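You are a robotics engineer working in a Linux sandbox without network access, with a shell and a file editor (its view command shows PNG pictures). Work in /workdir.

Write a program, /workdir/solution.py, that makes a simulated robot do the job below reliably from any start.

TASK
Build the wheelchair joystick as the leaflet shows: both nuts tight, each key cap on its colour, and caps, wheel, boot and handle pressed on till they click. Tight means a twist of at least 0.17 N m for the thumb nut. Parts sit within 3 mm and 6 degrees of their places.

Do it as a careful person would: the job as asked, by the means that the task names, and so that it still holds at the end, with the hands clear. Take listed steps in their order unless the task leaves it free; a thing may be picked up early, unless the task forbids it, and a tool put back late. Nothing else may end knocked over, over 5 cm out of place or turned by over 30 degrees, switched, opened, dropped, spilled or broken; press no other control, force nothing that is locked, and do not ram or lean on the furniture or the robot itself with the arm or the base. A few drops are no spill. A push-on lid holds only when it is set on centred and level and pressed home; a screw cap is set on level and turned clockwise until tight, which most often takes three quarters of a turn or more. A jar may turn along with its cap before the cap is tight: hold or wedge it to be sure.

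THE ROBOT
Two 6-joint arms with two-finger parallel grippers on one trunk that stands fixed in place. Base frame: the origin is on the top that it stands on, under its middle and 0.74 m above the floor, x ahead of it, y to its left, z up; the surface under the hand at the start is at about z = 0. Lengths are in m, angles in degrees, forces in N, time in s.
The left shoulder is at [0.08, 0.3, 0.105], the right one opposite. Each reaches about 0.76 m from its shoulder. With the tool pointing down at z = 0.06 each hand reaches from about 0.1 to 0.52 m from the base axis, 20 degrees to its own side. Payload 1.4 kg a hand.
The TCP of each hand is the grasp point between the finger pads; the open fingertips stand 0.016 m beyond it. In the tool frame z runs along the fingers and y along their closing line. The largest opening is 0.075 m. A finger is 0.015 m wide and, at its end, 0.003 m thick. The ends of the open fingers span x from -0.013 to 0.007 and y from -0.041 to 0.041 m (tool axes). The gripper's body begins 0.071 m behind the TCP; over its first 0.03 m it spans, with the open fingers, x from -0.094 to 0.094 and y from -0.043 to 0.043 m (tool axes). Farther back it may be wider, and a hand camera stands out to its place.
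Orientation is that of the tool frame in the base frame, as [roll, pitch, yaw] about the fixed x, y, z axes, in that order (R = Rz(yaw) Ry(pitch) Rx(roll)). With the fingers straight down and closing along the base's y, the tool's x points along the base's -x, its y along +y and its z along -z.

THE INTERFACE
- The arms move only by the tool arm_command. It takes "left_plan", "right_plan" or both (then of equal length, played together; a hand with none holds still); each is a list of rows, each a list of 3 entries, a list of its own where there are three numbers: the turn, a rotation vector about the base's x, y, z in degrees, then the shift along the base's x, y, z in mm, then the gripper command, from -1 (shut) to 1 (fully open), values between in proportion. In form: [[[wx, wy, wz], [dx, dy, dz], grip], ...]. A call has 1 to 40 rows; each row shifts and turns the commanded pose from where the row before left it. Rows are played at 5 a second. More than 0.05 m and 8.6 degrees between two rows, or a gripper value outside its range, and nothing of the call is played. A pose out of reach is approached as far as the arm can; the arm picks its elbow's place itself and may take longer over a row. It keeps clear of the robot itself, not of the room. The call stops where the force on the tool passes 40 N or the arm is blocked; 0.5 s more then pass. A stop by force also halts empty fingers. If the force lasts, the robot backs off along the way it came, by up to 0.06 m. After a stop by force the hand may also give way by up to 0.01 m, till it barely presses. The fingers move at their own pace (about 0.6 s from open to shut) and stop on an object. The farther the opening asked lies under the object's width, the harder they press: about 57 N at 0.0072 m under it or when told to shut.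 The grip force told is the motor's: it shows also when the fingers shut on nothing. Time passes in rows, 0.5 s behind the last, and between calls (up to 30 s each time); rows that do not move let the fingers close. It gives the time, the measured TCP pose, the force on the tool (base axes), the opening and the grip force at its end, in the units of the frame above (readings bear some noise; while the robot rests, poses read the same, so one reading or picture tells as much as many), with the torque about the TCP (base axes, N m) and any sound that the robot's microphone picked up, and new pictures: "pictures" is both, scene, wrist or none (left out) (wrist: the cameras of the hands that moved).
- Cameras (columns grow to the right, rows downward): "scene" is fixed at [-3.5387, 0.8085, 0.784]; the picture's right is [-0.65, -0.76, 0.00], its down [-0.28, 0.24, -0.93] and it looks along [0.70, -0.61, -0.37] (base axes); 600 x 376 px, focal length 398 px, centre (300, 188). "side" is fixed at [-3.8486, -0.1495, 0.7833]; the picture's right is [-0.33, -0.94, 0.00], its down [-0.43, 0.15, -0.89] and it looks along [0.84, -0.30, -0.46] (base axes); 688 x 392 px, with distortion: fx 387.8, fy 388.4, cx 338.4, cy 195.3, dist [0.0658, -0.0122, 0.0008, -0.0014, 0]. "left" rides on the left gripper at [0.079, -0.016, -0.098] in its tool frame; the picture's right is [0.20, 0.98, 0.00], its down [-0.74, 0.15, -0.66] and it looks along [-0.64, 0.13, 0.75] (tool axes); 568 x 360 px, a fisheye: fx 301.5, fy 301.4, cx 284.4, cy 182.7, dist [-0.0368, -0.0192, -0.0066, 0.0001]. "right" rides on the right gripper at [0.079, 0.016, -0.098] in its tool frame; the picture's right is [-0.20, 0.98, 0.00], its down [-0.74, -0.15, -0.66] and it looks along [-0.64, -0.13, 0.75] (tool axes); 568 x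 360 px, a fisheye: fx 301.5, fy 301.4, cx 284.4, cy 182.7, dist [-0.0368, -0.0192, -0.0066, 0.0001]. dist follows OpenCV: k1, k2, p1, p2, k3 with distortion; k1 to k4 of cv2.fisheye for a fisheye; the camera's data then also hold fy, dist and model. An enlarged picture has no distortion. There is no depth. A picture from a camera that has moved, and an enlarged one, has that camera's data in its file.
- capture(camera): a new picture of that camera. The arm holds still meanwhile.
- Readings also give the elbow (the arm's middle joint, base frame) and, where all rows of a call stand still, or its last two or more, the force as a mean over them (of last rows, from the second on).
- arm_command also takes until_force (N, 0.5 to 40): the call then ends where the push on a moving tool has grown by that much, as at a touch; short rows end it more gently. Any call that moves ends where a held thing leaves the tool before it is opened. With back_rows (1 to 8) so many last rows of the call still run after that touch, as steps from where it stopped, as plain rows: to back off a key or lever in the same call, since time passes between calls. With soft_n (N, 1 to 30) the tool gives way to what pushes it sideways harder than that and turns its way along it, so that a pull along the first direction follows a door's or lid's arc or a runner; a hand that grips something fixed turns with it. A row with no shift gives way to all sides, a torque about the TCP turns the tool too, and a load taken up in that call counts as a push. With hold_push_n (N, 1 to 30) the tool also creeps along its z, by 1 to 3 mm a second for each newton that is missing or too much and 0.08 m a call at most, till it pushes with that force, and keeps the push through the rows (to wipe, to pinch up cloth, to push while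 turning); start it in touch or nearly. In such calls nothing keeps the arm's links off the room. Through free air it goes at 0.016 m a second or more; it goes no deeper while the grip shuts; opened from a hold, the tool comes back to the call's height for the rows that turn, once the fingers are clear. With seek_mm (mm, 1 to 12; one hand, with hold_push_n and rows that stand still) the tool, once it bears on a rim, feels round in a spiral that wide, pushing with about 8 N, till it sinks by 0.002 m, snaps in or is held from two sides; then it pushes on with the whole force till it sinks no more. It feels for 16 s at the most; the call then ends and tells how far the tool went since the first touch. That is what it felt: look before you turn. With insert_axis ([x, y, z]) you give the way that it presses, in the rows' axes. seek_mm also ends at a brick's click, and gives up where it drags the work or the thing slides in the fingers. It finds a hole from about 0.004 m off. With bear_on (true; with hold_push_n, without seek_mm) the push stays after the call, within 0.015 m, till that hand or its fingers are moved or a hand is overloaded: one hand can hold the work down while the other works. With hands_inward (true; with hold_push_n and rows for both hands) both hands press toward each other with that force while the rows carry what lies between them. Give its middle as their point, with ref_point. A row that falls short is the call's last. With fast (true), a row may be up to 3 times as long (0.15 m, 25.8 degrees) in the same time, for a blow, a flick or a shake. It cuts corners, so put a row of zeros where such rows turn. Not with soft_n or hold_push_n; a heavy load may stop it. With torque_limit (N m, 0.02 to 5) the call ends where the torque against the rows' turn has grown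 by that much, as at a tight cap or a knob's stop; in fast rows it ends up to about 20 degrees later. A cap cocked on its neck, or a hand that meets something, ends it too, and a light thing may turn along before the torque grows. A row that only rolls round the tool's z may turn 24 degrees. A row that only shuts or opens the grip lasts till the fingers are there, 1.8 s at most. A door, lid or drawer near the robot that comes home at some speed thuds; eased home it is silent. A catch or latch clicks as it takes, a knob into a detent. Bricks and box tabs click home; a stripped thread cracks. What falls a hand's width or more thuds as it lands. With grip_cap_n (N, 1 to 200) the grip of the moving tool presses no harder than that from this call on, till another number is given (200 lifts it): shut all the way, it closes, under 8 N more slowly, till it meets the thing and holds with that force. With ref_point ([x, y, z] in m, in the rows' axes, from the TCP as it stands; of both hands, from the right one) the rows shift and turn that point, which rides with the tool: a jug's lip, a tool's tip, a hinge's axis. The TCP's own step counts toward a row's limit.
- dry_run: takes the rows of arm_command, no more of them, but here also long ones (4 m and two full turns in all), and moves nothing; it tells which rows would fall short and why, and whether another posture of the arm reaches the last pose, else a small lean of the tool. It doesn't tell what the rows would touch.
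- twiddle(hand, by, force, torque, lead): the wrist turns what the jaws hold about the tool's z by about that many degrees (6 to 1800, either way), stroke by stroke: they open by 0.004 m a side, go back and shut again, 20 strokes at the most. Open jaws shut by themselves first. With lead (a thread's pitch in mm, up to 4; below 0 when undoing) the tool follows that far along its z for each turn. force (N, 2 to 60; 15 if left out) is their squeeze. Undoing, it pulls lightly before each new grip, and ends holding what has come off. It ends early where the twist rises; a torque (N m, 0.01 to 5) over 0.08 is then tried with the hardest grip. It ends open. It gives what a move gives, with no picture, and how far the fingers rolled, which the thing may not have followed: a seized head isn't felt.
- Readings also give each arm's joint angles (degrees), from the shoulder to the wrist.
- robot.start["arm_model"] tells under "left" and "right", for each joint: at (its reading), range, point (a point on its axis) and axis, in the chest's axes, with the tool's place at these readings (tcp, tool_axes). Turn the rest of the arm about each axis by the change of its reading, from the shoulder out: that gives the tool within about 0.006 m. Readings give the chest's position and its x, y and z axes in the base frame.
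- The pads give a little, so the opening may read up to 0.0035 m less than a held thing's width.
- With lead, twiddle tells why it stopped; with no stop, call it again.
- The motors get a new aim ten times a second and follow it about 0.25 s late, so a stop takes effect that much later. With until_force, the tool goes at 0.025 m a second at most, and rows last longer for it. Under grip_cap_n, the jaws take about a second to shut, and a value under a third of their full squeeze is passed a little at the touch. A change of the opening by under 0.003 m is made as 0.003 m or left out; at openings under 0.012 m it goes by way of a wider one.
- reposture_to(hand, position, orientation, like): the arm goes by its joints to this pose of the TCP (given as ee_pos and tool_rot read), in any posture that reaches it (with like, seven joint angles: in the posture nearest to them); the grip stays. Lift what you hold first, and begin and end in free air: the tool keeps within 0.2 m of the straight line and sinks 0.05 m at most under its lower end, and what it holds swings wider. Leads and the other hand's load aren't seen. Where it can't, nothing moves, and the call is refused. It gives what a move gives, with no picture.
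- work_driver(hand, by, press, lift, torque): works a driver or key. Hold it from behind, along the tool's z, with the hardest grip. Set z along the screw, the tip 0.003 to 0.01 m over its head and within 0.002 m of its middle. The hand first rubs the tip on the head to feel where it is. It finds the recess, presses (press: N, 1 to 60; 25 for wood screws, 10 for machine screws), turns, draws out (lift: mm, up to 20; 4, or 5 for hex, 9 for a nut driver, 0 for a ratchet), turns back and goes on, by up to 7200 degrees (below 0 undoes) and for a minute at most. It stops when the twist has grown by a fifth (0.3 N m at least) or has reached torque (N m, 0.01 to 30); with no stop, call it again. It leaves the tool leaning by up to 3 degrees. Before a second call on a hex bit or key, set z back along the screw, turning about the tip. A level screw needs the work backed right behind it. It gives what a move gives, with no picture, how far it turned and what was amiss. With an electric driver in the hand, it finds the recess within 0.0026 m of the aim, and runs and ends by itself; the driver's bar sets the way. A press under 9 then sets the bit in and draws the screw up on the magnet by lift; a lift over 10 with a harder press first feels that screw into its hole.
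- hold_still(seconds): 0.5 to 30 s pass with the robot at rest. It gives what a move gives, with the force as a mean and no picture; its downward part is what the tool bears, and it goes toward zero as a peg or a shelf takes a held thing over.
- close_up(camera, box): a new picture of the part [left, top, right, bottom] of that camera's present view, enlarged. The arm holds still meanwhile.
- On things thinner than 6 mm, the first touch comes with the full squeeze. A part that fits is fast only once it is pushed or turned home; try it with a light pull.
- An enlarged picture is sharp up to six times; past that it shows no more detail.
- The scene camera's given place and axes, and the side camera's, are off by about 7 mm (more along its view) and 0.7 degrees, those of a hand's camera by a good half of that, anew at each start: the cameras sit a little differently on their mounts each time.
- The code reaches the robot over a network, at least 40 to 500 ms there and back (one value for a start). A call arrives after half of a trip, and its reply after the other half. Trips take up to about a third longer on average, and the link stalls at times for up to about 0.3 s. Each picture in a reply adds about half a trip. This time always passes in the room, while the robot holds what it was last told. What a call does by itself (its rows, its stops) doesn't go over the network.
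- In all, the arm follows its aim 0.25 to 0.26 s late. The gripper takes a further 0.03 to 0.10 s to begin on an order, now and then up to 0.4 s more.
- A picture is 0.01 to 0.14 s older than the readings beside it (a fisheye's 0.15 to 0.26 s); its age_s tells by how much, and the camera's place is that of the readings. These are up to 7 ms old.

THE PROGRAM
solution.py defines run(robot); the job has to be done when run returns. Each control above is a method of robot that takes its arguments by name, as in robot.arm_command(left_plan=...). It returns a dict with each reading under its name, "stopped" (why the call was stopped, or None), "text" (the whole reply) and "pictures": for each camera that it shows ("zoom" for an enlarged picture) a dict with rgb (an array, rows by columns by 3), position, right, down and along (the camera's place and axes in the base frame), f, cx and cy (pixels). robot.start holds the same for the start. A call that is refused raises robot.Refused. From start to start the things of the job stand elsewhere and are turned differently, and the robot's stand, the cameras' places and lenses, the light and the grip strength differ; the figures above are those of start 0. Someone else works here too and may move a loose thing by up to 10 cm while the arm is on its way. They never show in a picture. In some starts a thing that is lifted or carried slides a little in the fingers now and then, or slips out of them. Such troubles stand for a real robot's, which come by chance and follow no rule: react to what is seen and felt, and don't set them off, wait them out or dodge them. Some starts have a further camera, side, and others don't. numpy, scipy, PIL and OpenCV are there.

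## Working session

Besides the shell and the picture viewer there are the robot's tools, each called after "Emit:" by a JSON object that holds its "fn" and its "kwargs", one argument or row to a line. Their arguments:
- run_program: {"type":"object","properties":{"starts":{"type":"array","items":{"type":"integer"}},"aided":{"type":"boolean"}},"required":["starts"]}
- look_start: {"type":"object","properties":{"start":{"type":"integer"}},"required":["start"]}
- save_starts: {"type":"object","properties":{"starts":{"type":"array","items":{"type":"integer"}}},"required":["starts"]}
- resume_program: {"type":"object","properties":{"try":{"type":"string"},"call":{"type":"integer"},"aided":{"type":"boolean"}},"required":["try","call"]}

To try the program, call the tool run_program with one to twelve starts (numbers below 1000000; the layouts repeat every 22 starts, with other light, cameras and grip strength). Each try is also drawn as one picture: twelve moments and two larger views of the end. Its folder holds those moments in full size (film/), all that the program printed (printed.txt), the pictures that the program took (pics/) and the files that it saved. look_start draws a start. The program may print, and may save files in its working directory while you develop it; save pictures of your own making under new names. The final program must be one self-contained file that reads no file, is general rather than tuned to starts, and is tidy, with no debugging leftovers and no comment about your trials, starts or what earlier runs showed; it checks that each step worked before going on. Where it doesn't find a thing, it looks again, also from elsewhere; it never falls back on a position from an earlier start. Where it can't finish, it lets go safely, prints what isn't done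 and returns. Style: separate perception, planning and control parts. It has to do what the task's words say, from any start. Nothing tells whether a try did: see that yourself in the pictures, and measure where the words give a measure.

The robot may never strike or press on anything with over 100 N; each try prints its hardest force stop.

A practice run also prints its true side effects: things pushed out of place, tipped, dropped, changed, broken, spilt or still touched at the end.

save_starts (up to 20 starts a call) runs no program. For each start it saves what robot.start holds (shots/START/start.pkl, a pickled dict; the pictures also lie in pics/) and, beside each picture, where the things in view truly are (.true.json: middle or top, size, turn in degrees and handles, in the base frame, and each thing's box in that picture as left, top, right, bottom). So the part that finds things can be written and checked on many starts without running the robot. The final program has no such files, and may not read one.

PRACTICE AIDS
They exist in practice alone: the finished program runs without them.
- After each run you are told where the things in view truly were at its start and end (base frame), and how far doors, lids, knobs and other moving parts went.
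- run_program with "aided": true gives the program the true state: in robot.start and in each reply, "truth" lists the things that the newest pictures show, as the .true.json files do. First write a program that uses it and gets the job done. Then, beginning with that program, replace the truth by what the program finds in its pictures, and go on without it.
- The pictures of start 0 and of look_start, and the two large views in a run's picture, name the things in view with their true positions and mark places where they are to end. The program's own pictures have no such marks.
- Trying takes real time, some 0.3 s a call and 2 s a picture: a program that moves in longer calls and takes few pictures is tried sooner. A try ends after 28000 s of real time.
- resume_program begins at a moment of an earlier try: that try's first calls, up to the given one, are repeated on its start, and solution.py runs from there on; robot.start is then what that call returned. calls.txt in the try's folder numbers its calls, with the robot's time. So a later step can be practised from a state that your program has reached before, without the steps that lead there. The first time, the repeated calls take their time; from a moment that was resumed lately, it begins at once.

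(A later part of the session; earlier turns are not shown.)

```bash
cd /workdir && cat src/e_finding.py src/e_world.py
```

```text
# ======================================================================================================================
# Perception: finding the parts
# ======================================================================================================================

CELL = 2.5 * MM
EMPHASIS = np.array([0.5, 1, 1], np.float32)  # Brightness counts less than hue, since shadows change it.
WORK_AREA = np.array([(-0.06, -0.92), (0.76, 0.74)])


class Thing:
    """A part on the table.

    It is built once it is in its seat, fast once it has clicked or is tight, and lost while its place is not known.
    """

    def __init__(self, kind, frame, lost=False):
        self.kind, self.pose, self.built, self.fast, self.lost = kind, frame, kind is CASE, False, lost

    def lose(self, frame):
        """Notes that the thing got away near a pose. The case takes along what is built on it."""
        self.lost = True
        if self.kind is not CASE:
            self.pose, self.built = frame, False

    @property
    def body(self):
        return self.kind.pieces, self.pose

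    @property
    def middle(self):
        return apply(self.pose, (self.kind.low + self.kind.high) / 2)

    def covers(self, points, margin=0.0):
        """Which points lie in the thing's box, widened by a margin."""
        local = apply(inverse(self.pose), points)
        return np.all((local > self.kind.low - margin) & (local < self.kind.high + margin), axis=-1)


class Chart:
    """The table as a set of pictures shows it, drawn from above on a grid."""

    def __init__(self, pictures, blinds, area=WORK_AREA):
        self.pictures, self.low = pictures, area[0]
        self.places = np.stack(np.meshgrid(*(np.arange(a, b, CELL) for a, b in area.T), indexing="ij"), axis=-1)
        self.clear = [self.clear_view(picture, blinds) for picture in pictures]
        self.levels = {}

    @staticmethod
    def clear_view(picture, blinds):
        """A coarse mask of the pixels that show neither the hand nor one of the blinds."""
        grid = np.mgrid[2:picture.size[0]:4, 2:picture.size[1]:4].T
        pixels = grid.reshape(-1, 2)
        depth = first_hits(picture.riders + blinds, picture.camera[:3, 3], picture.rays(pixels))[0]
        mask = (np.isinf(depth) & picture.inside(pixels, 0)).reshape(grid.shape[:2]).astype(np.uint8)
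        return cv2.erode(mask, np.ones((3, 3))) > 0

    def samples(self, height):
        """For each picture: the cells that it shows at a height, their pixels, and how much they count."""
        places = np.c_[self.places.reshape(-1, 2), np.full(self.places[..., 0].size, height)]
        for picture, clear in zip(self.pictures, self.clear):
            eye = picture.camera[:3, 3]
            squares = np.sum((places - eye) ** 2, axis=1)
            cells = np.flatnonzero(squares < (2.3 * (eye[2] - height)) ** 2)
            pixels = picture.pixels(places[cells])
            keep = picture.inside(pixels)
            cells, pixels = cells[keep], pixels[keep].round().astype(int)
            keep = clear[tuple(np.minimum(pixels[:, ::-1] // 4, np.array(clear.shape) - 1).T)]
            yield picture, cells[keep], tuple(pixels[keep, ::-1].T), (0.06 / squares[cells[keep]]) ** 2

    def level(self, height):
        """Each cell's mean colour at a height; cells that no picture shows look like bare table."""
        if height not in self.levels:
            total, weight = np.zeros((self.places[..., 0].size, 3)), np.full((self.places[..., 0].size, 1), 1e-6)
            for picture, cells, pixels, weights in self.samples(height):
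                total[cells] += (picture.colours[pixels] - OPPONENT @ TABLE) * weights[:, None]
                weight[cells, 0] += weights
            self.levels[height] = (total / weight).reshape(*self.places.shape[:2], 3).astype(np.float32)
        return self.levels[height]

    def bare(self):
        """Which cells were seen as bare table, and which were seen at all."""
        votes, views = np.zeros((2, self.places[..., 0].size))
        for picture, cells, pixels, _ in self.samples(0.0):
            votes[cells] += picture.table_top()[pixels]
            views[cells] += 1
        return (votes > 0.3 * views).reshape(self.places.shape[:2]), (views > 0).reshape(self.places.shape[:2])

    def candidates(self, kind, count):
        """The poses at which the chart looks most like a part, each with its likeness."""
        stride = 2 if kind.high[0] > 0.015 else 1
        image = cv2.blur(self.level(kind.level), (stride, stride))[::stride, ::stride] * EMPHASIS
        layers = cv2.split(image)
        energy = sum(layer ** 2 for layer in layers)
        best, best_yaw = np.full(energy.shape, -9.0), np.zeros(energy.shape)
        colours, weights = top_view(kind, stride * CELL)
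        for yaw in np.arange(0, max(kind.period, 1), 7.5 if kind.long else 18):
            spin = cv2.getRotationMatrix2D((len(weights) // 2,) * 2, float(yaw), 1)
            pattern, mask = (cv2.warpAffine(layer, spin, weights.shape) for layer in (colours * EMPHASIS, weights))
            mask /= mask.sum()
            pattern -= np.tensordot(mask, pattern, 2)
            shared = sum(cv2.filter2D(layer, -1, pattern[..., c] * mask) for c, layer in enumerate(layers))
            variance = cv2.filter2D(energy, -1, mask) - sum(cv2.filter2D(layer, -1, mask) ** 2 for layer in layers)
            likeness = (2 * shared - variance) / np.sum(pattern ** 2 * mask[..., None])
            best_yaw[likeness > best] = yaw
            best = np.maximum(best, likeness)
        peaks = np.argwhere((best == cv2.dilate(best, np.ones((9, 9)))) & (best > 0.15))
        peaks = sorted(map(tuple, peaks), key=lambda peak: -best[peak])[:count]
        return [(flat_pose(*self.places[::stride, ::stride][peak], best_yaw[peak]), best[peak]) for peak in peaks]


@functools.lru_cache(maxsize=None)
def top_view(kind, cell):
    """A part's colours from above as they differ from the table's, and weights for it and for a ring round it."""
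    half = int(np.linalg.norm(kind.corners[:, :2], axis=1).max() / cell) + 8
    side = (np.arange(4 * (2 * half + 1)) - 1.5 - 4 * half) * cell / 4
    places = np.stack(np.meshgrid(side, side, [0], indexing="ij"), axis=-1).reshape(-1, 3)
    pieces = [piece for piece in kind.pieces if piece.points[:, 2].min() < kind.level + 8 * MM]
    eye = np.array([0, 0, 5.0])
    depth, colours, _ = first_hits([(pieces, np.eye(4))], eye, unit(places - eye))
    layers = np.c_[(colours - TABLE) @ OPPONENT.T, np.isfinite(depth)].astype(np.float32)
    layers = cv2.resize(layers.reshape(len(side), len(side), 4), (2 * half + 1,) * 2, interpolation=cv2.INTER_AREA)
    inside = layers[..., 3]
    gap = 1 + int(kind.level / (7 * MM))
    outer, inner = (cv2.dilate(inside, cv2.getStructuringElement(cv2.MORPH_ELLIPSE, (2 * k + 1,) * 2))
                    for k in (gap + 3, gap))
    return cv2.GaussianBlur(layers[..., :3], (0, 0), 0.8), inside + (outer - inner) * inside.sum() / (outer - inner).sum()


def best_views(pictures, frame, kind, count):
    """The nearest pictures that show a part."""
    points = apply(frame, np.r_[kind.box * 0.6, [(kind.low + kind.high) / 2]])
    rated = []
    for picture in pictures:
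        eye = picture.camera[:3, 3]
        seen = picture.inside(picture.pixels(points), 6)
        seen &= np.isinf(first_hits(picture.riders, eye, unit(points - eye))[0])
        if seen.mean() > 0.5 and np.linalg.norm(points[-1] - eye) < 0.6:
            rated.append((np.linalg.norm(points[-1] - eye) / seen.mean(), picture))
    return [picture for _, picture in sorted(rated, key=lambda entry: entry[0])[:count]]


def verify(pictures, kind, frame, others):
    """Fits a part near a rough pose, and turned end for end if that may be so."""
    views = best_views(pictures, frame, kind, 5)
    starts = [frame, nudge(frame, (0, 0, np.pi, 0, 0, 0))] if kind.period == 360 else [frame]
    searches = np.array([16, 12, 9, 6, 4, 3, 2, 1.5][0 if kind.high[2] > 0.03 else 3:]) * MM
    fits = [fit_outline(views, kind.pieces, start, (0.5, 0.5, 8, 8, 8, 3), others, searches) for start in starts]
    return max(fits, key=lambda fit: fit.length)


def find(chart, kinds, known):
    """The best supported sighting of a part, in any of its ways to rest, that is none of the known things."""
    def taken(place):
        return any(thing.covers((*place[:2, 3], thing.middle[2])) for thing in known)

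    best = (0.9, None)
    for kind in kinds:
        for frame, likeness in chart.candidates(kind, 6):
            if likeness + 0.9 <= best[0] or taken(frame):
                continue
            fit = verify(chart.pictures, kind, frame, [thing.body for thing in known])
            log("   candidate", kind.name, frame[:3, 3] / MM, likeness, fit.support, fit.length / MM, fit.pose[2, 3] / MM)  # DEBUG
            if fit.good(0.35) and likeness + fit.support > best[0] and not taken(fit.pose):
                best = likeness + fit.support, Thing(kind, fit.pose)
    return best[1]


def refit(picture, kind, frame, others, spread):
    """Fits a part that stands level within a millimetre or two of a pose."""
    return fit_outline([picture], kind.pieces, levelled(frame), spread, others + picture.riders,
                       np.array([2, 1, 0.6]) * MM)


def follow_up(picture, kind, frame, others):
    """Fits a part that may have shifted by some millimetres. Its height and lean are let go last."""
    rough = fit_outline([picture], kind.pieces, levelled(frame), (0.03, 0.03, 3, 4, 4, 0.03), others + picture.riders,
                        np.array([6, 4, 2]) * MM)
    return fit_outline([picture], kind.pieces, rough.pose, (0.3, 0.3, 2, 2, 2, 0.3), others + picture.riders,
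                       np.array([1.2, 1, 0.6]) * MM)


def squashed(kind, hold, width):
    """A soft part's pieces as the fingers press them out of round."""
    line, loss = hold[1, :3], 1 - (width + 0.5 * MM) / kind.grips[0].width
    return [Piece((piece.points - loss * np.outer(piece.points @ line, line)) / MM, piece.colour)
            for piece in kind.pieces]


def refit_in_hand(picture, kind, hold, others, lifted):
    """A held part's pose in the tool's frame.

    One camera cannot tell a small part's shift along the pads from a shift downward. But while the part stands on the
    table only the first can happen, and once it is lifted only the second; a big part may then also pitch.
    """
    pads = pose(apply(picture.tool, PADS)) @ about("z", yaw_of(picture.tool @ about("z", 90)) - 90)
    pieces = squashed(kind, hold, picture.opening) if kind is BOOT else kind.pieces
    big = kind.long or kind.high[2] > 30 * MM
    spread = (0.2, 4, 0.4, 0.3, 0.3, 3) if lifted and big else (0.2, 0.3, 0.4, 0.05, 0.3, 3) if lifted else (
        0.2, 0.3, 0.4, 1.5, 0.3, 0.1)

    def fitted(drop, pitch):
        start = pads @ shift(z=-drop * MM) @ about("y", pitch) @ inverse(pads) @ picture.tool @ hold
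        fit = fit_outline([picture], pieces, start, spread, others + [picture.hand],
                          np.array([3, 2, 1, 0.6]) * MM, pads)
        fit.pose = inverse(picture.tool) @ fit.pose
        return fit

    firm = fitted(0, 0)
    slides = itertools.product((0, 4, 8, 12), (0, -7, 7, -15, 15) if big else (0,))
    slid = max([firm, *(fitted(*slide) for slide in slides if lifted and firm.support < 0.8)], key=lambda fit: fit.merit)
    log("   in hand", kind.name, "firm", step_between(hold, firm.pose) / U, firm.support, "slid", step_between(hold, slid.pose) / U, slid.support)  # DEBUG
    fit = slid if slid.good(max(firm.support + 0.15, 0.6)) else firm
    show(picture, pieces, Fit(picture.tool @ fit.pose))  # DEBUG
    return fit


def find_spigot(picture, pieces, seat, others):
    """The seat's pose as the pin on it shows it."""
    fit = fit_outline([picture], pieces, seat, (0.01, 0.01, 0.01, 1.2, 1.2, 0.1), others + picture.riders,
                      np.array([2.5, 1.5, 1, 0.6]) * MM)
    log("   spigot", step_between(seat, fit.pose)[3:] / MM, fit.support, fit.weakest, fit.length / MM); show(picture, pieces, fit)  # DEBUG
    return fit.pose if fit.good(0.5, 8 * MM) else seat


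def merged(things):
    """One kind made of several things as they stand, in the frame of the first."""
    pieces = [Piece(apply(inverse(things[0].pose) @ thing.pose, piece.points) / MM, piece.colour, piece.traced)
              for thing in things for piece in thing.kind.pieces]
    return Kind("joystick", pieces, 360, [], 43 if any(thing.kind is COVER for thing in things) else 15)


def pocket_contrast(pictures, frame):
    """How strongly the pictures show walls across the floor of a case, at the end where its pocket belongs."""
    floor, steps = apply(frame, np.mgrid[6:55, -8:9:2, 7:8].reshape(3, -1).T * MM), [0.0]
    for picture in pictures:
        eye, pixels = picture.camera[:3, 3], picture.pixels(floor)
        depth = first_hits([(CASE.pieces, frame), *picture.riders], eye, unit(floor - eye))[0]
        seen = picture.inside(pixels, 4) & (depth > np.linalg.norm(floor - eye, axis=1))
        profile = np.where(seen, picture.sample(pixels)[:, 0], np.nan).reshape(49, -1).mean(1)
        steps += [step for step in np.abs(np.diff(np.log(profile[::2] + 0.02), 2)) if np.isfinite(step)]
    return np.mean(steps)


def rest_on_table(thing, pictures, others):
    """Fits a thing again now that the table's height is known well."""
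    views = best_views(pictures, thing.pose, thing.kind, 6)
    place = thing.pose[:3, 3]
    if views:
        place = views[0].on_level(views[0].pixels(place), 0.0)[0]
    thing.pose = fit_outline(views, thing.kind.pieces, flat_pose(*place[:2], yaw_of(thing.pose)),
                             (0.05, 0.05, 5, 4, 4, 0.3), others, np.array([4, 3, 2, 1.5]) * MM).pose
    if thing.kind is CASE:
        turned = thing.pose @ about("z", 180)
        if pocket_contrast(views, turned) > max(2 * pocket_contrast(views, thing.pose), 0.05):
            thing.pose = turned


def anchors_of(things, pictures):
    """Points of known height on the parts, with the ray to them in every picture that shows them well."""
    anchors = []
    for thing in things:
        kind, others = thing.kind, [other.body for other in things if other is not thing]
        ends = (-0.06, 0.06) if kind.long else (0.0,)
        marks = np.array([(x, 0, kind.level) for x in ends])
        rays = [[] for _ in marks]
        for picture in best_views(pictures, thing.pose, kind, 12):
            fit = fit_outline([picture], kind.pieces, thing.pose, (0.2, 0.2, 0.3, 1.5, 1.5, 0.5), others,
                              np.array([2, 1.5, 1]) * MM)
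            for mark, own in zip(apply(fit.pose, marks), rays):
                if fit.good(0.7, 25 * MM) and picture.inside(picture.pixels(mark), 12)[0]:
                    own.append((pictures.index(picture), unit(apply(inverse(picture.camera), mark))))
        anchors += [((*mark[:2], kind.level), own) for mark, own in zip(apply(thing.pose, marks), rays) if len(own) > 1]
    return anchors


WALL_GAP = 20 * MM


class World:
    """What is known of the table top."""

    def __init__(self, arms):
        self.arms, self.things = arms, []
        post = [Piece(lathe([(55, 0), (55, 600)], sides=12), DARK, False)]
        self.mast = (post, np.eye(4))
        self.pedestals = {arm.name: ([Piece(lathe([(38, 0), (50, 85), (50, 125), (35, 160)], sides=12), DARK, False)],
                                     shift(*arm.linkage.base[:2])) for arm in arms}
        self.leaflet, self.failed_grasps = [], []
        self.places = self.bare = None
        self.edges = np.array([(1.0, 0.0, -2.0)])

    @property
    def fixtures(self):
        return [self.mast, *self.pedestals.values(), *self.leaflet]

    @property
    def built(self):
        return sorted((thing for thing in self.things if thing.built), key=lambda thing: thing.kind is not CASE)

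    @property
    def loose(self):
        return [thing for thing in self.things if not thing.built and not thing.lost]

    def bodies(self, *but):
        return [thing.body for thing in self.built + self.loose if thing not in but]

    def part(self, kind):
        return next(thing for thing in self.things if thing.kind.upright is kind)

    def with_only(self, *things):
        """The same table with no loose parts on it but these."""
        result = copy.copy(self)
        result.things = [thing for thing in self.things if thing.built or thing in things]
        return result

    def group(self, thing):
        """What moves along with a thing."""
        return self.built if thing.built else [thing]

    def sight(self, thing):
        """The shape by which a thing is seen, and the things in that shape: a covered case is seen with all on it."""
        if thing.kind is CASE and self.part(COVER).built:
            return merged(self.built), self.built
        return thing.kind, [thing]

    def move(self, thing, frame):
        change = frame @ inverse(thing.pose)
        for moved in self.group(thing):
            moved.pose = frame if moved is thing else change @ moved.pose

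    def obstacles(self, arm, ignore=()):
        """The parts that an arm may meet, and the other hand; that is parked before this one moves."""
        others = [(hand_model(round(OPEN / MM)), other.tool) for other in self.arms if other is not arm and other.parked]
        return others + self.bodies(*(self.group(arm.held) if arm.held else ()), *ignore)

    def footprint(self, thing, margin=0.0):
        return thing.covers(np.dstack([self.places, np.full(self.places.shape[:2], thing.middle[2])]), margin)

    def learn_table(self, chart):
        """Notes where the table top is bare but for the parts, and the edges beyond which there may be a wall."""
        bare, seen = chart.bare()
        self.places = chart.places
        for thing in self.built + self.loose:
            bare |= self.footprint(thing, 6 * MM + 0.7 * min(thing.kind.high[2], 0.04)) & seen
        broad = cv2.morphologyEx(cv2.medianBlur(bare.astype(np.uint8), 5), cv2.MORPH_OPEN, np.ones((9, 9)))
        patch = cv2.connectedComponents(broad)[1]
        self.bare = patch == 1 + np.bincount(patch.ravel())[1:].argmax()
        edges = ConvexHull(self.places[self.bare]).equations
        self.edges = edges[edges[:, 0] > -0.5]

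    def wall_gap(self, points):
        return WALL_GAP - (points[:, :2] @ self.edges[:, :2].T + self.edges[:, 2]).max()

    def free_space(self, ignore=()):
        """A function that tells how far points on the table are from anything on it and from its edge."""
        free = self.bare.copy()
        for thing in self.built + self.loose:
            if thing not in ignore:
                free &= ~self.footprint(thing)
        room = cv2.distanceTransform(np.pad(free, 1).astype(np.uint8), cv2.DIST_L2, 5) * CELL

        def room_at(points):
            cells = np.clip((points[..., :2] - self.places[0, 0]) / CELL + 1.5, 0, np.array(room.shape) - 1).astype(int)
            return room[cells[..., 0], cells[..., 1]]

        return room_at


def find_leaflet(landmarks):
    """The leaning leaflet, as a wedge that surely holds it, from the landmarks printed on it."""
    points = landmarks[(landmarks[:, 2] > 0.015) & (landmarks[:, 2] < 0.28) & (landmarks[:, 0] > 0.1)
                       & (np.linalg.norm(landmarks[:, :2], axis=1) < 1.0)]
    lean, best = np.tan(LEAFLET_LEAN * DEG), (12, None)
    for yaw in np.arange(0, 360, 0.5):
        local = apply(about("z", -yaw), points)
        depth = local[:, 1] - lean * local[:, 2]
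        together = np.abs(depth - depth[:, None]) < 6 * MM
        count = (together & (depth > 0.1)).sum(1)
        if len(points) and count.max() > best[0]:
            on = together[count.argmax()]
            best = count.max(), (yaw, np.median(depth[on]), np.sort(local[on, 0]))
    if best[1] is None:
        return []
    yaw, depth, sideways = best[1]
    middle = np.median(sideways)
    sideways = sideways[np.abs(sideways - middle) < 0.75 * LEAFLET_WIDTH]
    low, high = sideways[1] - 0.01, sideways[-2] + 0.01
    ends = np.array([min(low, high - LEAFLET_WIDTH), max(high, low + LEAFLET_WIDTH)]) / MM
    wedge = Piece([(x, y, z) for x in ends for y, z in ((-3, 0), (133, 268), (196, 0))], PALE, False)
    return [([wedge], about("z", yaw) @ shift(y=depth))]
```

```bash
cd /workdir && cat src/f_planning.py src/f_planning2.py
```

```text
# ======================================================================================================================
# Planning: where a hand can be, and how it gets there
# ======================================================================================================================

TRAVEL_HEIGHT = 0.15
CARRY_HEIGHTS = (0.05, 0.08, 0.11)
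LIMB_RADIUS = 0.045


def stance(arm, bearing, radius, height, lean=0.0, sway=0.0, roll=0.0):
    """A tool pose round an arm's base. The bearing counts toward the other arm, the roll away from it."""
    inward = -np.sign(arm.linkage.base[1])
    return (flat_pose(*arm.linkage.base[:2], bearing * inward, height) @ shift(radius) @ about("y", -lean)
            @ about("x", sway) @ DOWN @ about("z", roll * inward))


def reach(arm, tool, margin=2.0):
    """The motor angles for a tool pose, or None if a joint would come near its end or the elbow near straight.

    The straighter the elbow, the less the wrist can bend down.
    """
    angles = arm.calibration.motor_angles(tool)
    if angles is None or angles[2] < arm.linkage.crank + (7 + 3 * margin) * DEG:
        return None
    if angles[3] + arm.calibration.values[3] > 0.3 * angles[2] + (69.5 - margin / 2) * DEG:
        return None
    low, high = arm.linkage.limits.T
    return angles if np.all((angles > low + margin * DEG) & (angles < high - margin * DEG)) else None


def straight(arm, start, end):
    """Motor angles along a straight line of the tool, or None if any of it is out of reach."""
    step = step_between(start, end)
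    count = int(max(np.linalg.norm(step[3:]) / (12 * MM), np.linalg.norm(step[:3]) / (4 * DEG))) + 1
    path = [reach(arm, nudge(start, step * k / count), 0.0) for k in range(1, count + 1)]
    return None if any(angles is None for angles in path) else path


def least_gap(points, obstacles):
    middle = points.mean(0)
    size = np.linalg.norm(points - middle, axis=1).max()
    least = 0.05
    for pieces, frame in obstacles:
        local, centre = apply(inverse(frame), points), apply(inverse(frame), middle)
        for piece in pieces:
            if np.linalg.norm(centre - piece.centre) - piece.radius - size < least:
                near = local[np.linalg.norm(local - piece.centre, axis=1) < piece.radius + least]
                if len(near):
                    least = min(least, piece.gap(near).min())
    return least


def gaps(world, arm, angles, points, ignore=()):
    """How far the arm, and these points that ride with its tool, are from the parts, the fixtures and the walls."""
    tool, joints, axes = arm.linkage.joints(angles + arm.calibration.error(angles))
    tool, joints = arm.calibration.foot @ tool, apply(arm.calibration.foot, joints)
    points = apply(tool, points)
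    links = np.r_[np.linspace(joints[2], joints[3], 6),
                  [joints[4], joints[4] + 0.06 * axes[4], apply(tool, (-0.044, 0, -0.125))]]
    limbs = min(piece.gap(apply(inverse(frame), links)).min() for (piece,), frame in world.fixtures
                if piece is not world.pedestals[arm.name][0][0])
    return (least_gap(points, world.obstacles(arm, ignore)),
            min(least_gap(points, world.fixtures), limbs - LIMB_RADIUS),
            min(world.wall_gap(points), world.wall_gap(links[3:]) - LIMB_RADIUS))


def clearance(world, arm, angles, points, ignore=()):
    return min(gaps(world, arm, angles, points, ignore))


def raised(arm, tool, height=TRAVEL_HEIGHT):
    """The highest pose straight above the tool's that the arm reaches, up to a height."""
    best = tool
    for rise in np.arange(0.01, height - tool[2, 3] + 0.005, 0.01):
        if reach(arm, shift(z=rise) @ tool) is None:
            break
        best = shift(z=rise) @ tool
    return best


def way_out(world, arm, margin):
    """Motor angles that take a hand which stands right by the leaflet along the sheet, away from its middle."""
    points = arm.outline_points()
    for (wedge,), frame in world.leaflet:
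        side = np.sign(apply(inverse(frame), arm.aimed[:3, 3])[0] - wedge.centre[0])
        for length in np.arange(0, 0.25, 0.02):
            goal = pose(frame[:3, 0] * side * length) @ arm.aimed
            if least_gap(apply(goal, points), world.leaflet) > margin:
                return straight(arm, arm.aimed, goal) if length else None
    return None


def ways_over(arm, goal, height):
    """Paths of motor angles up to a height, across and down to a goal, each with the part that goes across."""
    top, over = raised(arm, arm.aimed, height), raised(arm, goal, height)
    up, down = straight(arm, arm.aimed, top) or [arm.aim_angles], straight(arm, over, goal)
    first, last = up[-1], reach(arm, over, 0.5)
    if down is None or last is None:
        return
    ways = [[first, last]]
    for swing, hub in itertools.product((0, 25, -25), ((0.22, 0.15, 5), (0.16, 0.21, 22))):
        folded = arm.linkage.angles(stance(arm, 0, *hub))[1:5]
        ways.append([first, *(np.r_[end[0] + swing * DEG, folded, end[5]] for end in (first, last)), last])
    for way in ways if height == TRAVEL_HEIGHT else ways[:1]:
        across = [angles for a, b in zip(way, way[1:])
                  for angles in np.linspace(a, b, 2 + int(np.abs(b - a).max() / (4 * DEG)))]
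        yield up + across + down, across


def routes(world, arm, goal, margin):
    """Paths of motor angles that take the tool to a goal, the better ones first. A load is carried low if it can be."""
    points, tight = arm.outline_points(), []
    low = CARRY_HEIGHTS if arm.held and not any(thing.lost for thing in world.things) else ()
    for height in (*low, TRAVEL_HEIGHT):
        for path, across in ways_over(arm, goal, height):
            room = np.array([(*gaps(world, arm, angles, points),
                              apply(arm.calibration.true_tool(angles), points)[:, 2].min() - 10 * MM)
                             for angles in across])
            if room.min() >= margin:
                yield path
            elif height == TRAVEL_HEIGHT and np.all(room.min(0) > np.minimum(1 * MM, room[0] - 2 * MM)):
                tight.append((np.minimum(room.min(1), margin).mean() + room.min(), path))
    yield from (path for _, path in sorted(tight, key=lambda entry: -entry[0]))


def turning(arm, start, axis, degrees, drop=0.0, step=6.0):
    """Motor angles that turn the tool clockwise about an upright axis and sink it, as far as the arm reaches."""
    poses = (pose(axis - (0, 0, drop * share)) @ about("z", -degrees * share) @ pose(-axis) @ start
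             for share in np.linspace(0, 1, 2 + int(abs(degrees) / step)))
    path = list(itertools.takewhile(lambda angles: angles is not None, (reach(arm, tool, 0.0) for tool in poses)))
    if len(path) < 2:
        raise Setback("a turn of the hand is out of reach")
    return path


HOVER = 16 * MM
UPRIGHT = [(yaw, 0) for yaw in ANY_YAW]
LEANING = [(yaw, lean) for lean in (12, 22, 32, 40, 47, -15, -28, -36, -42) for yaw in ANY_YAW]
RIGHTING = [(0, lean) for lean in (-33, -39, -27)]  # The camera then sees the part from its side.


class Grasp:
    """A way for an arm to take a thing: the tool's pose in the thing's frame, and the fingers' opening."""

    def __init__(self, arm, kind, grip, yaw, lean, spare=22 * MM):
        self.arm, self.grip, self.yaw, self.lean = arm, grip, yaw, lean
        self.tool = grip.tool(yaw, lean)
        self.opening = min(grip.width + spare, OPEN)
        self.rise = HOVER + (0.0 if grip.astride else kind.high[2] - grip.tips[2])

    def righted(self, kind):
        """The same grasp of a lying part, in the frame of the part as it stands."""
        result = copy.copy(self)
        result.tool = inverse(kind.rest) @ self.tool
        return result


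def above(tool, rise):
    """The pose from which the hand comes down to a tool pose; a leaning hand comes in part along its fingers."""
    way = unit((0, 0, 1) - tool[:3, 2])
    return pose(way * rise / way[2]) @ tool


def hand_room(world, grasp, tool, ignore):
    """The least clearance of a hand that comes down to a pose; negative if it cannot get there."""
    heights = (0, grasp.rise / 3, grasp.rise, grasp.rise + 8 * MM)
    stages = [reach(grasp.arm, above(tool, height)) for height in heights]
    if any(angles is None for angles in stages):
        return -1.0
    points = hand_points(grasp.opening)
    room = apply(tool, points[points[:, 2] < -20 * MM])[:, 2].min() - 2 * MM
    for angles in stages[:3]:
        if room > 0:
            room = min(room, clearance(world, grasp.arm, angles, points, ignore))
    return room


def grasp_cost(world, thing, grasp, frame):
    """What speaks against taking a thing, or setting it down, in this way at a place; infinite if it cannot be done."""
    tool = frame @ grasp.tool
    room = hand_room(world, grasp, tool, world.group(thing))
    if room < 2.5 * MM:
        return np.inf
    angles = reach(grasp.arm, tool)
    stretch = max(1 - (angles[2] - grasp.arm.linkage.crank) / (35 * DEG), 0)
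    doubt = sum(cost for arm, tried, cost in world.failed_grasps
                if arm is grasp.arm and distance(tried, tool) < 6 * MM and np.abs(tried - tool).max() < 0.15)
    return (3 * max(1 - room / (14 * MM), 0) ** 2 + abs(grasp.lean) / 25 + (angles[5] / (130 * DEG)) ** 2
            + 2 * stretch + doubt)


def grasps_for(world, thing, arms, ways):
    """The possible grasps of a thing where it stands, from (yaw, lean) pairs, each with its cost, the best first."""
    rated, kind = [], thing.kind
    for arm, (rank, grip), (yaw, lean) in itertools.product(arms, enumerate(kind.grips), ways):
        for spare, penalty in ((22 * MM, 0), (12 * MM, 0.7)) if yaw in grip.yaws else ():
            grasp = Grasp(arm, kind, grip, yaw, lean, spare)
            cost = grasp_cost(world, thing, grasp, thing.pose)
            rated.append((cost + penalty + 0.3 * rank + 1.5 * grip.astride + abs(grip.roll) / 12, grasp))
            if cost < 1 + abs(lean) / 25:
                break
    return sorted((entry for entry in rated if entry[0] < np.inf), key=lambda entry: entry[0])


BENCH_BEARINGS = range(-75, 40, 3)
ELBOW_ROOM = 0.16


def around(arm, bearing, radius, yaw=0.0):
    """A level pose on the table round an arm's base, turned by a yaw from pointing straight away from it."""
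    return flat_pose(*arm.linkage.base[:2], bearing) @ flat_pose(radius, 0, yaw)


def polar(arm, frame):
    """A pose's bearing and radius round an arm's base, and its yaw from pointing straight away from it."""
    x, y = frame[:2, 3] - arm.linkage.base[:2]
    bearing = np.arctan2(y, x) / DEG
    return bearing, np.hypot(x, y), wrap(yaw_of(frame) - bearing)


def seating_ways(kind, yaw):
    """The ways to take a part from which it can be seated with the hand at a yaw in its frame."""
    return [way for way in UPRIGHT if not kind.period or (way[0] - yaw) % kind.period == 0]


def aligned(hold, step):
    """The hold of a part that repeats as it turns, renamed so that the hand has the step's yaw in the part's frame."""
    off = yaw_of(inverse(hold) @ DOWN) - step.yaw
    return hold @ about("z", off - (wrap(off, step.kind.period) if step.kind.period else 0))


def is_bench(world, frame):
    """Whether the right arm can do every step with the case at this place."""
    arm = world.arms[0]
    _, radius, yaw = polar(arm, frame)
    if not 0.255 < radius < 0.325 or abs(yaw) > 27:
        return False
    works = [(x * MM, 0.064, roll) for x in STUDS for roll in (-80, -40, 0, 40, 80)] + [(0.03, 0.132, 0)]
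    for x, height, roll in works:
        angles = reach(arm, levelled(frame) @ flat_pose(x, 0, roll, height - frame[2, 3]) @ DOWN, 1.0)
        if angles is None or clearance(world, arm, angles, hand_points(0.04), world.things) < 12 * MM:
            return False
    return True


def room_round(room_at, kind, frame):
    return room_at(apply(frame, kind.skin[::2])).min()


def benches(world):
    """Places at which to build, each with what speaks against it, the best first.

    A part by the arm's base is taken with the hand leaning outward, so the bench should not stand before it.
    """
    arm, room_at, rated = world.arms[0], world.free_space(world.built), []
    close = [bearing for bearing, radius, _ in (polar(arm, thing.pose) for thing in world.loose) if radius < 0.14]
    for bearing, radius, yaw in itertools.product(BENCH_BEARINGS, (0.265, 0.277, 0.29, 0.305), (0, -10, 10, -20, 20)):
        frame = around(arm, bearing, radius, yaw)
        room = room_round(room_at, CASE, frame)
        if room > 16 * MM:
            cost = 6 * max(1 - room / (65 * MM), 0) ** 2 + (yaw / 25) ** 2 + max(bearing - 10, 0) / 40
            cost += sum(4 * max(1 - abs(other - bearing) / 45, 0) for other in close)
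            rated.append((cost + abs(radius - 0.29) * 8, frame))
    return sorted(rated, key=lambda entry: entry[0])


def spots(world, arm, thing, kind):
    """Free places within an arm's easy reach, each with what speaks against it, the best first."""
    room_at, rated = world.free_space(world.group(thing)), []
    for bearing, radius in itertools.product(range(-100, 100, 4), np.arange(0.22, 0.41, 0.02)):
        place = around(arm, bearing, radius)
        if room_at(place[:3, 3]) < 25 * MM:
            continue
        for yaw in range(-180, 180, 20 if kind.long else 30):
            frame = place @ about("z", yaw)
            room = room_round(room_at, kind, frame)
            if room > (13 if kind.long else 16) * MM:
                cost = 4 * max(1 - room / (55 * MM), 0) ** 2 + ((radius - 0.3) / 0.09) ** 2
                cost += 0.7 * distance(frame, thing.pose) + ((yaw / 70) ** 2 if kind in (CASE, COVER, BOARD) else 0)
                rated.append((cost, frame))
    return sorted(rated, key=lambda entry: entry[0])


class Station:
    """Where a thing may be put: the kind that it stands as there, rated places, and a test that a place must pass."""

    def __init__(self, kind, places, test=None):
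        self.kind, self.places = kind, places
        self.passes = functools.lru_cache(maxsize=None)(lambda index: test is None or test(places[index][1]))

    def best_place(self, world, thing, grasp):
        """The best place at which the thing can be set down in a grasp, with its cost."""
        best, tried = (np.inf, None), 0
        for index, (cost, frame) in enumerate(self.places):
            if cost >= best[0] or tried > (25 if best[1] is not None else 150):
                break
            angles = reach(grasp.arm, frame @ grasp.tool, 5.0)
            if angles is not None and cost + (angles[5] / (130 * DEG)) ** 2 < best[0] and self.passes(index):
                tried += 1
                best = min(best, (cost + grasp_cost(world, thing, grasp, frame), frame), key=lambda entry: entry[0])
        return best

    def transfers(self, world, thing):
        """Ways to take the thing with either arm and set it down here: grasp, grasp as set down, and place."""
        for ways in (UPRIGHT, LEANING) if self.kind is thing.kind else (RIGHTING,):
            options = []
            for arm in world.arms:
                for cost, grasp in grasps_for(world, thing, [arm], ways)[:12]:
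                    if sum(option[1].arm is arm for option in options) < 3:
                        setting = grasp if self.kind is thing.kind else grasp.righted(thing.kind)
                        total, frame = self.best_place(world, thing, setting)
                        options += [(cost + total, grasp, setting, frame)] * (frame is not None)
            yield from (option[1:] for option in sorted(options, key=lambda option: option[0]))


def offers(world, thing, grasps, frame):
    """Whether one of these grasps would work well with the thing at a place."""
    return any(grasp_cost(world, thing, grasp, frame) < 2.0 for grasp in grasps)


def stations(world, thing, ways):
    """Where to move a thing so that the right hand can take it in one of these ways; the case goes on to a bench.

    Each station lies a stage farther from that goal than the one before; they end at the stage that it has reached.
    """
    right, kind = world.arms[0], thing.kind
    if kind is CASE:
        yield Station(CASE, benches(world), functools.partial(is_bench, world))
    wanted = [(right, kind.upright, ways)] + [(right, kind, RIGHTING)] * (kind is not kind.upright)
    for stage, (arm, standing, how) in enumerate(wanted + [(arm, kind, UPRIGHT) for arm in world.arms]):
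        grasps = [Grasp(arm, standing, standing.grips[0], yaw, lean) for yaw, lean in how
                  if yaw in standing.grips[0].yaws]
        test = functools.partial(offers, world, thing, grasps)
        if (stage or kind is CASE) and test(thing.pose):
            return
        yield Station(standing, spots(world, arm, thing, standing), test)


def clearings(world, thing, ways):
    """What keeps a thing from being moved on: parts, each with a station at which it is out of the way."""
    def far_from(places, *frames):
        return [entry for entry in places if all(distance(entry[1], frame) > ELBOW_ROOM for frame in frames)]

    empty, case = world.with_only(thing), world.part(CASE)
    plans = (plan for station in stations(empty, thing, ways) for plan in station.transfers(empty, thing))
    for grasp, setting, place in itertools.islice(plans, 3):
        for other in (other for other in world.loose if other is not thing):
            pair = world.with_only(thing, other)
            if (grasp_cost(pair, thing, grasp, thing.pose) + grasp_cost(pair, thing, setting, place) == np.inf
                    or room_round(pair.free_space(world.group(thing)), thing.kind, place) < 18 * MM):
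                for arm in world.arms:
                    yield other, Station(other.kind, far_from(spots(world, arm, other, other.kind), thing.pose, place))
    if thing is not case and distance(case.pose, thing.pose) < 2 * ELBOW_ROOM:
        yield case, Station(CASE, far_from(benches(world), case.pose, thing.pose), functools.partial(is_bench, world))
```

```bash
cd /workdir && cat src/g_control.py
```

```text
# ======================================================================================================================
# Control: moving one arm
# ======================================================================================================================

class Arm:
    """One arm with its gripper and camera. Poses given to it and read from it are true ones, not the motors'."""

    def __init__(self, robot, name):
        self.robot, self.name, self.reply = robot, name, robot.start
        self.linkage = Linkage(robot.start["arm_model"][name], np.array(robot.start["chest position"]))
        self.lens = Picture(robot.start["pictures"][name])
        self.calibration = Calibration(self.linkage, inverse(self.told) @ self.lens.told)
        self.aim, self.opening, self.pushed = self.told, OPEN, np.zeros(3)
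        self.held = self.hold = None
        self.parked, self.sounds = False, ""

    def read(self, what):
        return np.array(self.reply[f"{self.name}_{what}"], float)

    @property
    def told(self):
        return pose(self.read("ee_pos"), Rotation.from_euler("xyz", self.read("tool_rot"), degrees=True).as_matrix())

    @property
    def width(self):
        return max(float(self.read("width")), 0.0)

    @property
    def angles(self):
        return self.linkage.angles(self.told)

    @property
    def tool(self):
        return self.calibration.true_tool(self.angles)

    @property
    def aim_angles(self):
        return self.linkage.angles(self.aim)

    @property
    def aimed(self):
        return self.calibration.true_tool(self.aim_angles)

    @property
    def load(self):
        """Where the held part is."""
        return self.tool @ self.hold

    @property
    def headroom(self):
        """How high over the table the held part's lowest point is."""
        return apply(self.load, self.held.kind.corners)[:, 2].min()

    def outline_points(self):
        points = hand_points(max(self.width, self.opening))
        return np.r_[points, apply(self.hold, self.held.kind.skin)] if self.held else points

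    def note(self, reply):
        """Keeps a reply's readings. Tells why the move ended early, if it did."""
        self.reply, self.parked = reply, False
        self.sounds += str(reply.get("heard", ""))
        log(self.name, "reply", note(self))  # DEBUG
        trouble = reply["stopped"] or next((key for key in reply if "out of reach" in key), None)
        if trouble:
            self.aim, self.pushed = self.told, np.zeros(3)
        if self.held and self.width < 0.4 * self.held.kind.grips[0].width:
            thing, self.held = self.held, None
            thing.lose(self.load)
            raise Setback(f"the {thing.kind.name} slipped out of the fingers")
        return trouble

    def rows(self, aims):
        steps = (step_between(a, b) for a, b in zip([self.aim, *aims], aims))
        return [[(step[:3] / DEG).tolist(), (step[3:] / MM).tolist(), 2 * self.opening / OPEN - 1] for step in steps]

    def can_follow(self, path):
        """Asks the robot whether a path of motor angles keeps clear of the robot itself."""
        picks = np.unique(np.linspace(0, len(path) - 1, 30).round().astype(int))
        reply = self.robot.dry_run(**{f"{self.name}_plan": self.rows([self.linkage.tool(path[k]) for k in picks])})
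        log("dry", reply["text"][:200])  # DEBUG
        return "would fall short" not in reply["text"]

    def play(self, aims, **options):
        """Plays one row for each motor pose."""
        for first in range(0, len(aims), 40):
            reply = self.robot.arm_command(**{f"{self.name}_plan": self.rows(aims[first:first + 40])}, **options)
            self.aim = aims[first:first + 40][-1]
            trouble = self.note(reply)
            if trouble:
                return trouble
        return None

    def follow(self, path, pace=1.0, rest=3):
        """Follows a path of motor angles, starting and ending gently, then rests for some rows."""
        path = np.array([self.aim_angles] + list(path))
        tools = [self.linkage.tool(angles) for angles in path]
        steps = np.array([step_between(a, b) for a, b in zip(tools, tools[1:])])
        lengths = np.maximum(np.linalg.norm(steps[:, 3:], axis=1) / 0.03, np.linalg.norm(steps[:, :3], axis=1) / 0.12)
        marks = np.r_[0, np.cumsum(lengths / pace + 1e-9)]
        ramp = [0.25, 0.5, 0.75] if marks[-1] > 2 else []
        rows = np.r_[ramp, np.ones(int(np.ceil(max(marks[-1] - 2 * sum(ramp), 0)))), ramp[::-1]]
        times = np.cumsum(rows) / rows.sum() * marks[-1]
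        aims = [self.linkage.tool(np.array([np.interp(t, marks, column) for column in path.T])) for t in times]
        return self.play(aims + aims[-1:] * rest)

    def slide(self, goal, pace=0.35):
        """Moves the tool's aim in a straight line."""
        path = straight(self, self.aimed, goal)
        if path is None:
            raise Setback("a straight move is out of reach")
        if self.follow(path, pace):
            raise Setback("the hand was stopped")

    def guide(self, goal):
        """Moves the tool by what it lacks to a pose, which makes up for how it trails its aim."""
        if distance(self.tool, self.aimed) > 14 * MM:
            raise Setback("the hand does not follow its aim")
        self.slide(nudge(self.aimed, step_between(self.tool, goal)))

    def settle(self, goal, sideways, upward=1.5 * MM):
        """Brings the tool to a pose, judged at the fingertips or under the held part. Tells how much too high it is."""
        points = apply(self.hold, self.held.kind.box[::2]) if self.held else np.array([(0, 0, 16 * MM)])
        self.guide(goal)
        for left in range(5, -1, -1):
            miss = apply(goal, points) - apply(self.tool, points)
            log("   miss", miss.mean(0) / MM, np.linalg.norm(miss[:, :2], axis=1).max() / MM)  # DEBUG
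            there = np.linalg.norm(miss[:, :2], axis=1).max() < sideways and abs(miss[:, 2].mean()) < upward
            if there or not left or self.tool[2, 3] - self.aimed[2, 3] > 8 * MM:
                return -miss[:, 2].mean()
            self.slide(nudge(self.aimed, np.r_[0, 0, step_between(self.tool, goal)[2], miss.mean(0)]))

    def lift(self, rise):
        """Draws the hand up and back along its fingers; at the end of its reach it also draws in."""
        inward = unit((self.linkage.base - self.aimed[:3, 3]) * (1, 1, 0))
        rise = np.clip(TRAVEL_HEIGHT - self.aimed[2, 3], 0, rise)
        goals = (pose(inward * drawn) @ above(self.aimed, rise) for drawn in np.arange(0, 0.08, 0.005))
        self.slide(next((goal for goal in goals if straight(self, self.aimed, goal)), self.aimed))

    def lower(self):
        """Lowers the held part till it rests on something."""
        while self.headroom > 0.7 * MM and self.tool[2, 3] - self.aimed[2, 3] < 7 * MM:
            self.slide(shift(z=-min(self.headroom + 2.5 * MM, 7 * MM)) @ self.aimed, 0.15)

    def push(self, angles, force, rest=2, slant=0.0):
        """Ramps to a downward push with the arm in a posture. The slant is its sideways share, as a vector."""
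        goal, rise = force * (np.array([0, 0, -1.0]) + slant), force + self.pushed[2]
        levels = np.linspace(self.pushed, goal, 2 + int(max(rise / 4, -rise / 8)))[1:]
        aims = [self.linkage.tool(self.calibration.pushing(angles, level)) for level in levels]
        self.pushed = goal
        return self.play(aims + aims[-1:] * rest)

    def twist(self, path, torque):
        """Follows a path under the present push till the twist rises. Tells whether it did."""
        aims = [self.linkage.tool(self.calibration.pushing(angles, self.pushed)) for angles in path]
        return self.play(aims + aims[-1:] * 2, torque_limit=torque)

    def ease(self, path):
        """Takes the push off, at the posture of a path that the arm has got to."""
        self.push(min(path, key=lambda angles: abs(angles[5] - self.angles[5])), 0, 1)

    def shut(self, force=FULL_GRIP):
        self.opening = 0.0
        self.play([self.aim] * 2, grip_cap_n=force)

    def open(self, opening):
        """Lets go of what is held, and opens the fingers."""
        self.held, self.opening = None, min(opening, OPEN)
        self.play([self.aim] * 2, grip_cap_n=FULL_GRIP)

    def snap(self, points=None):
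        """A picture from the hand's camera: the whole view, or enlarged round some points."""
        box = None
        if points is not None:
            self.lens.camera = self.tool @ self.calibration.mount
            pixels = np.clip(self.lens.pixels(points), 0, self.lens.size)
            low, high = pixels.min(0) - 20, pixels.max(0) + 20
            side = max((high - low).max(), 90)
            if side < 300:
                corner = np.clip((low + high - side) / 2, 0, self.lens.size - side - 1)
                box = [int(value) for value in np.r_[corner, corner + side]]
        if box is None:
            picture = Picture(self.robot.capture(camera=self.name)["pictures"][self.name])
        else:
            picture = Picture(self.robot.close_up(camera=self.name, box=box)["pictures"]["zoom"])
        picture.calibration, picture.opening, picture.told_tool = self.calibration, self.width, self.told
        picture.load = (self.held.kind.pieces, self.hold) if self.held else None
        self.calibration.place(picture)
        if self.calibration.table_colour is not None:
            weigh_light(picture)
        return picture
```

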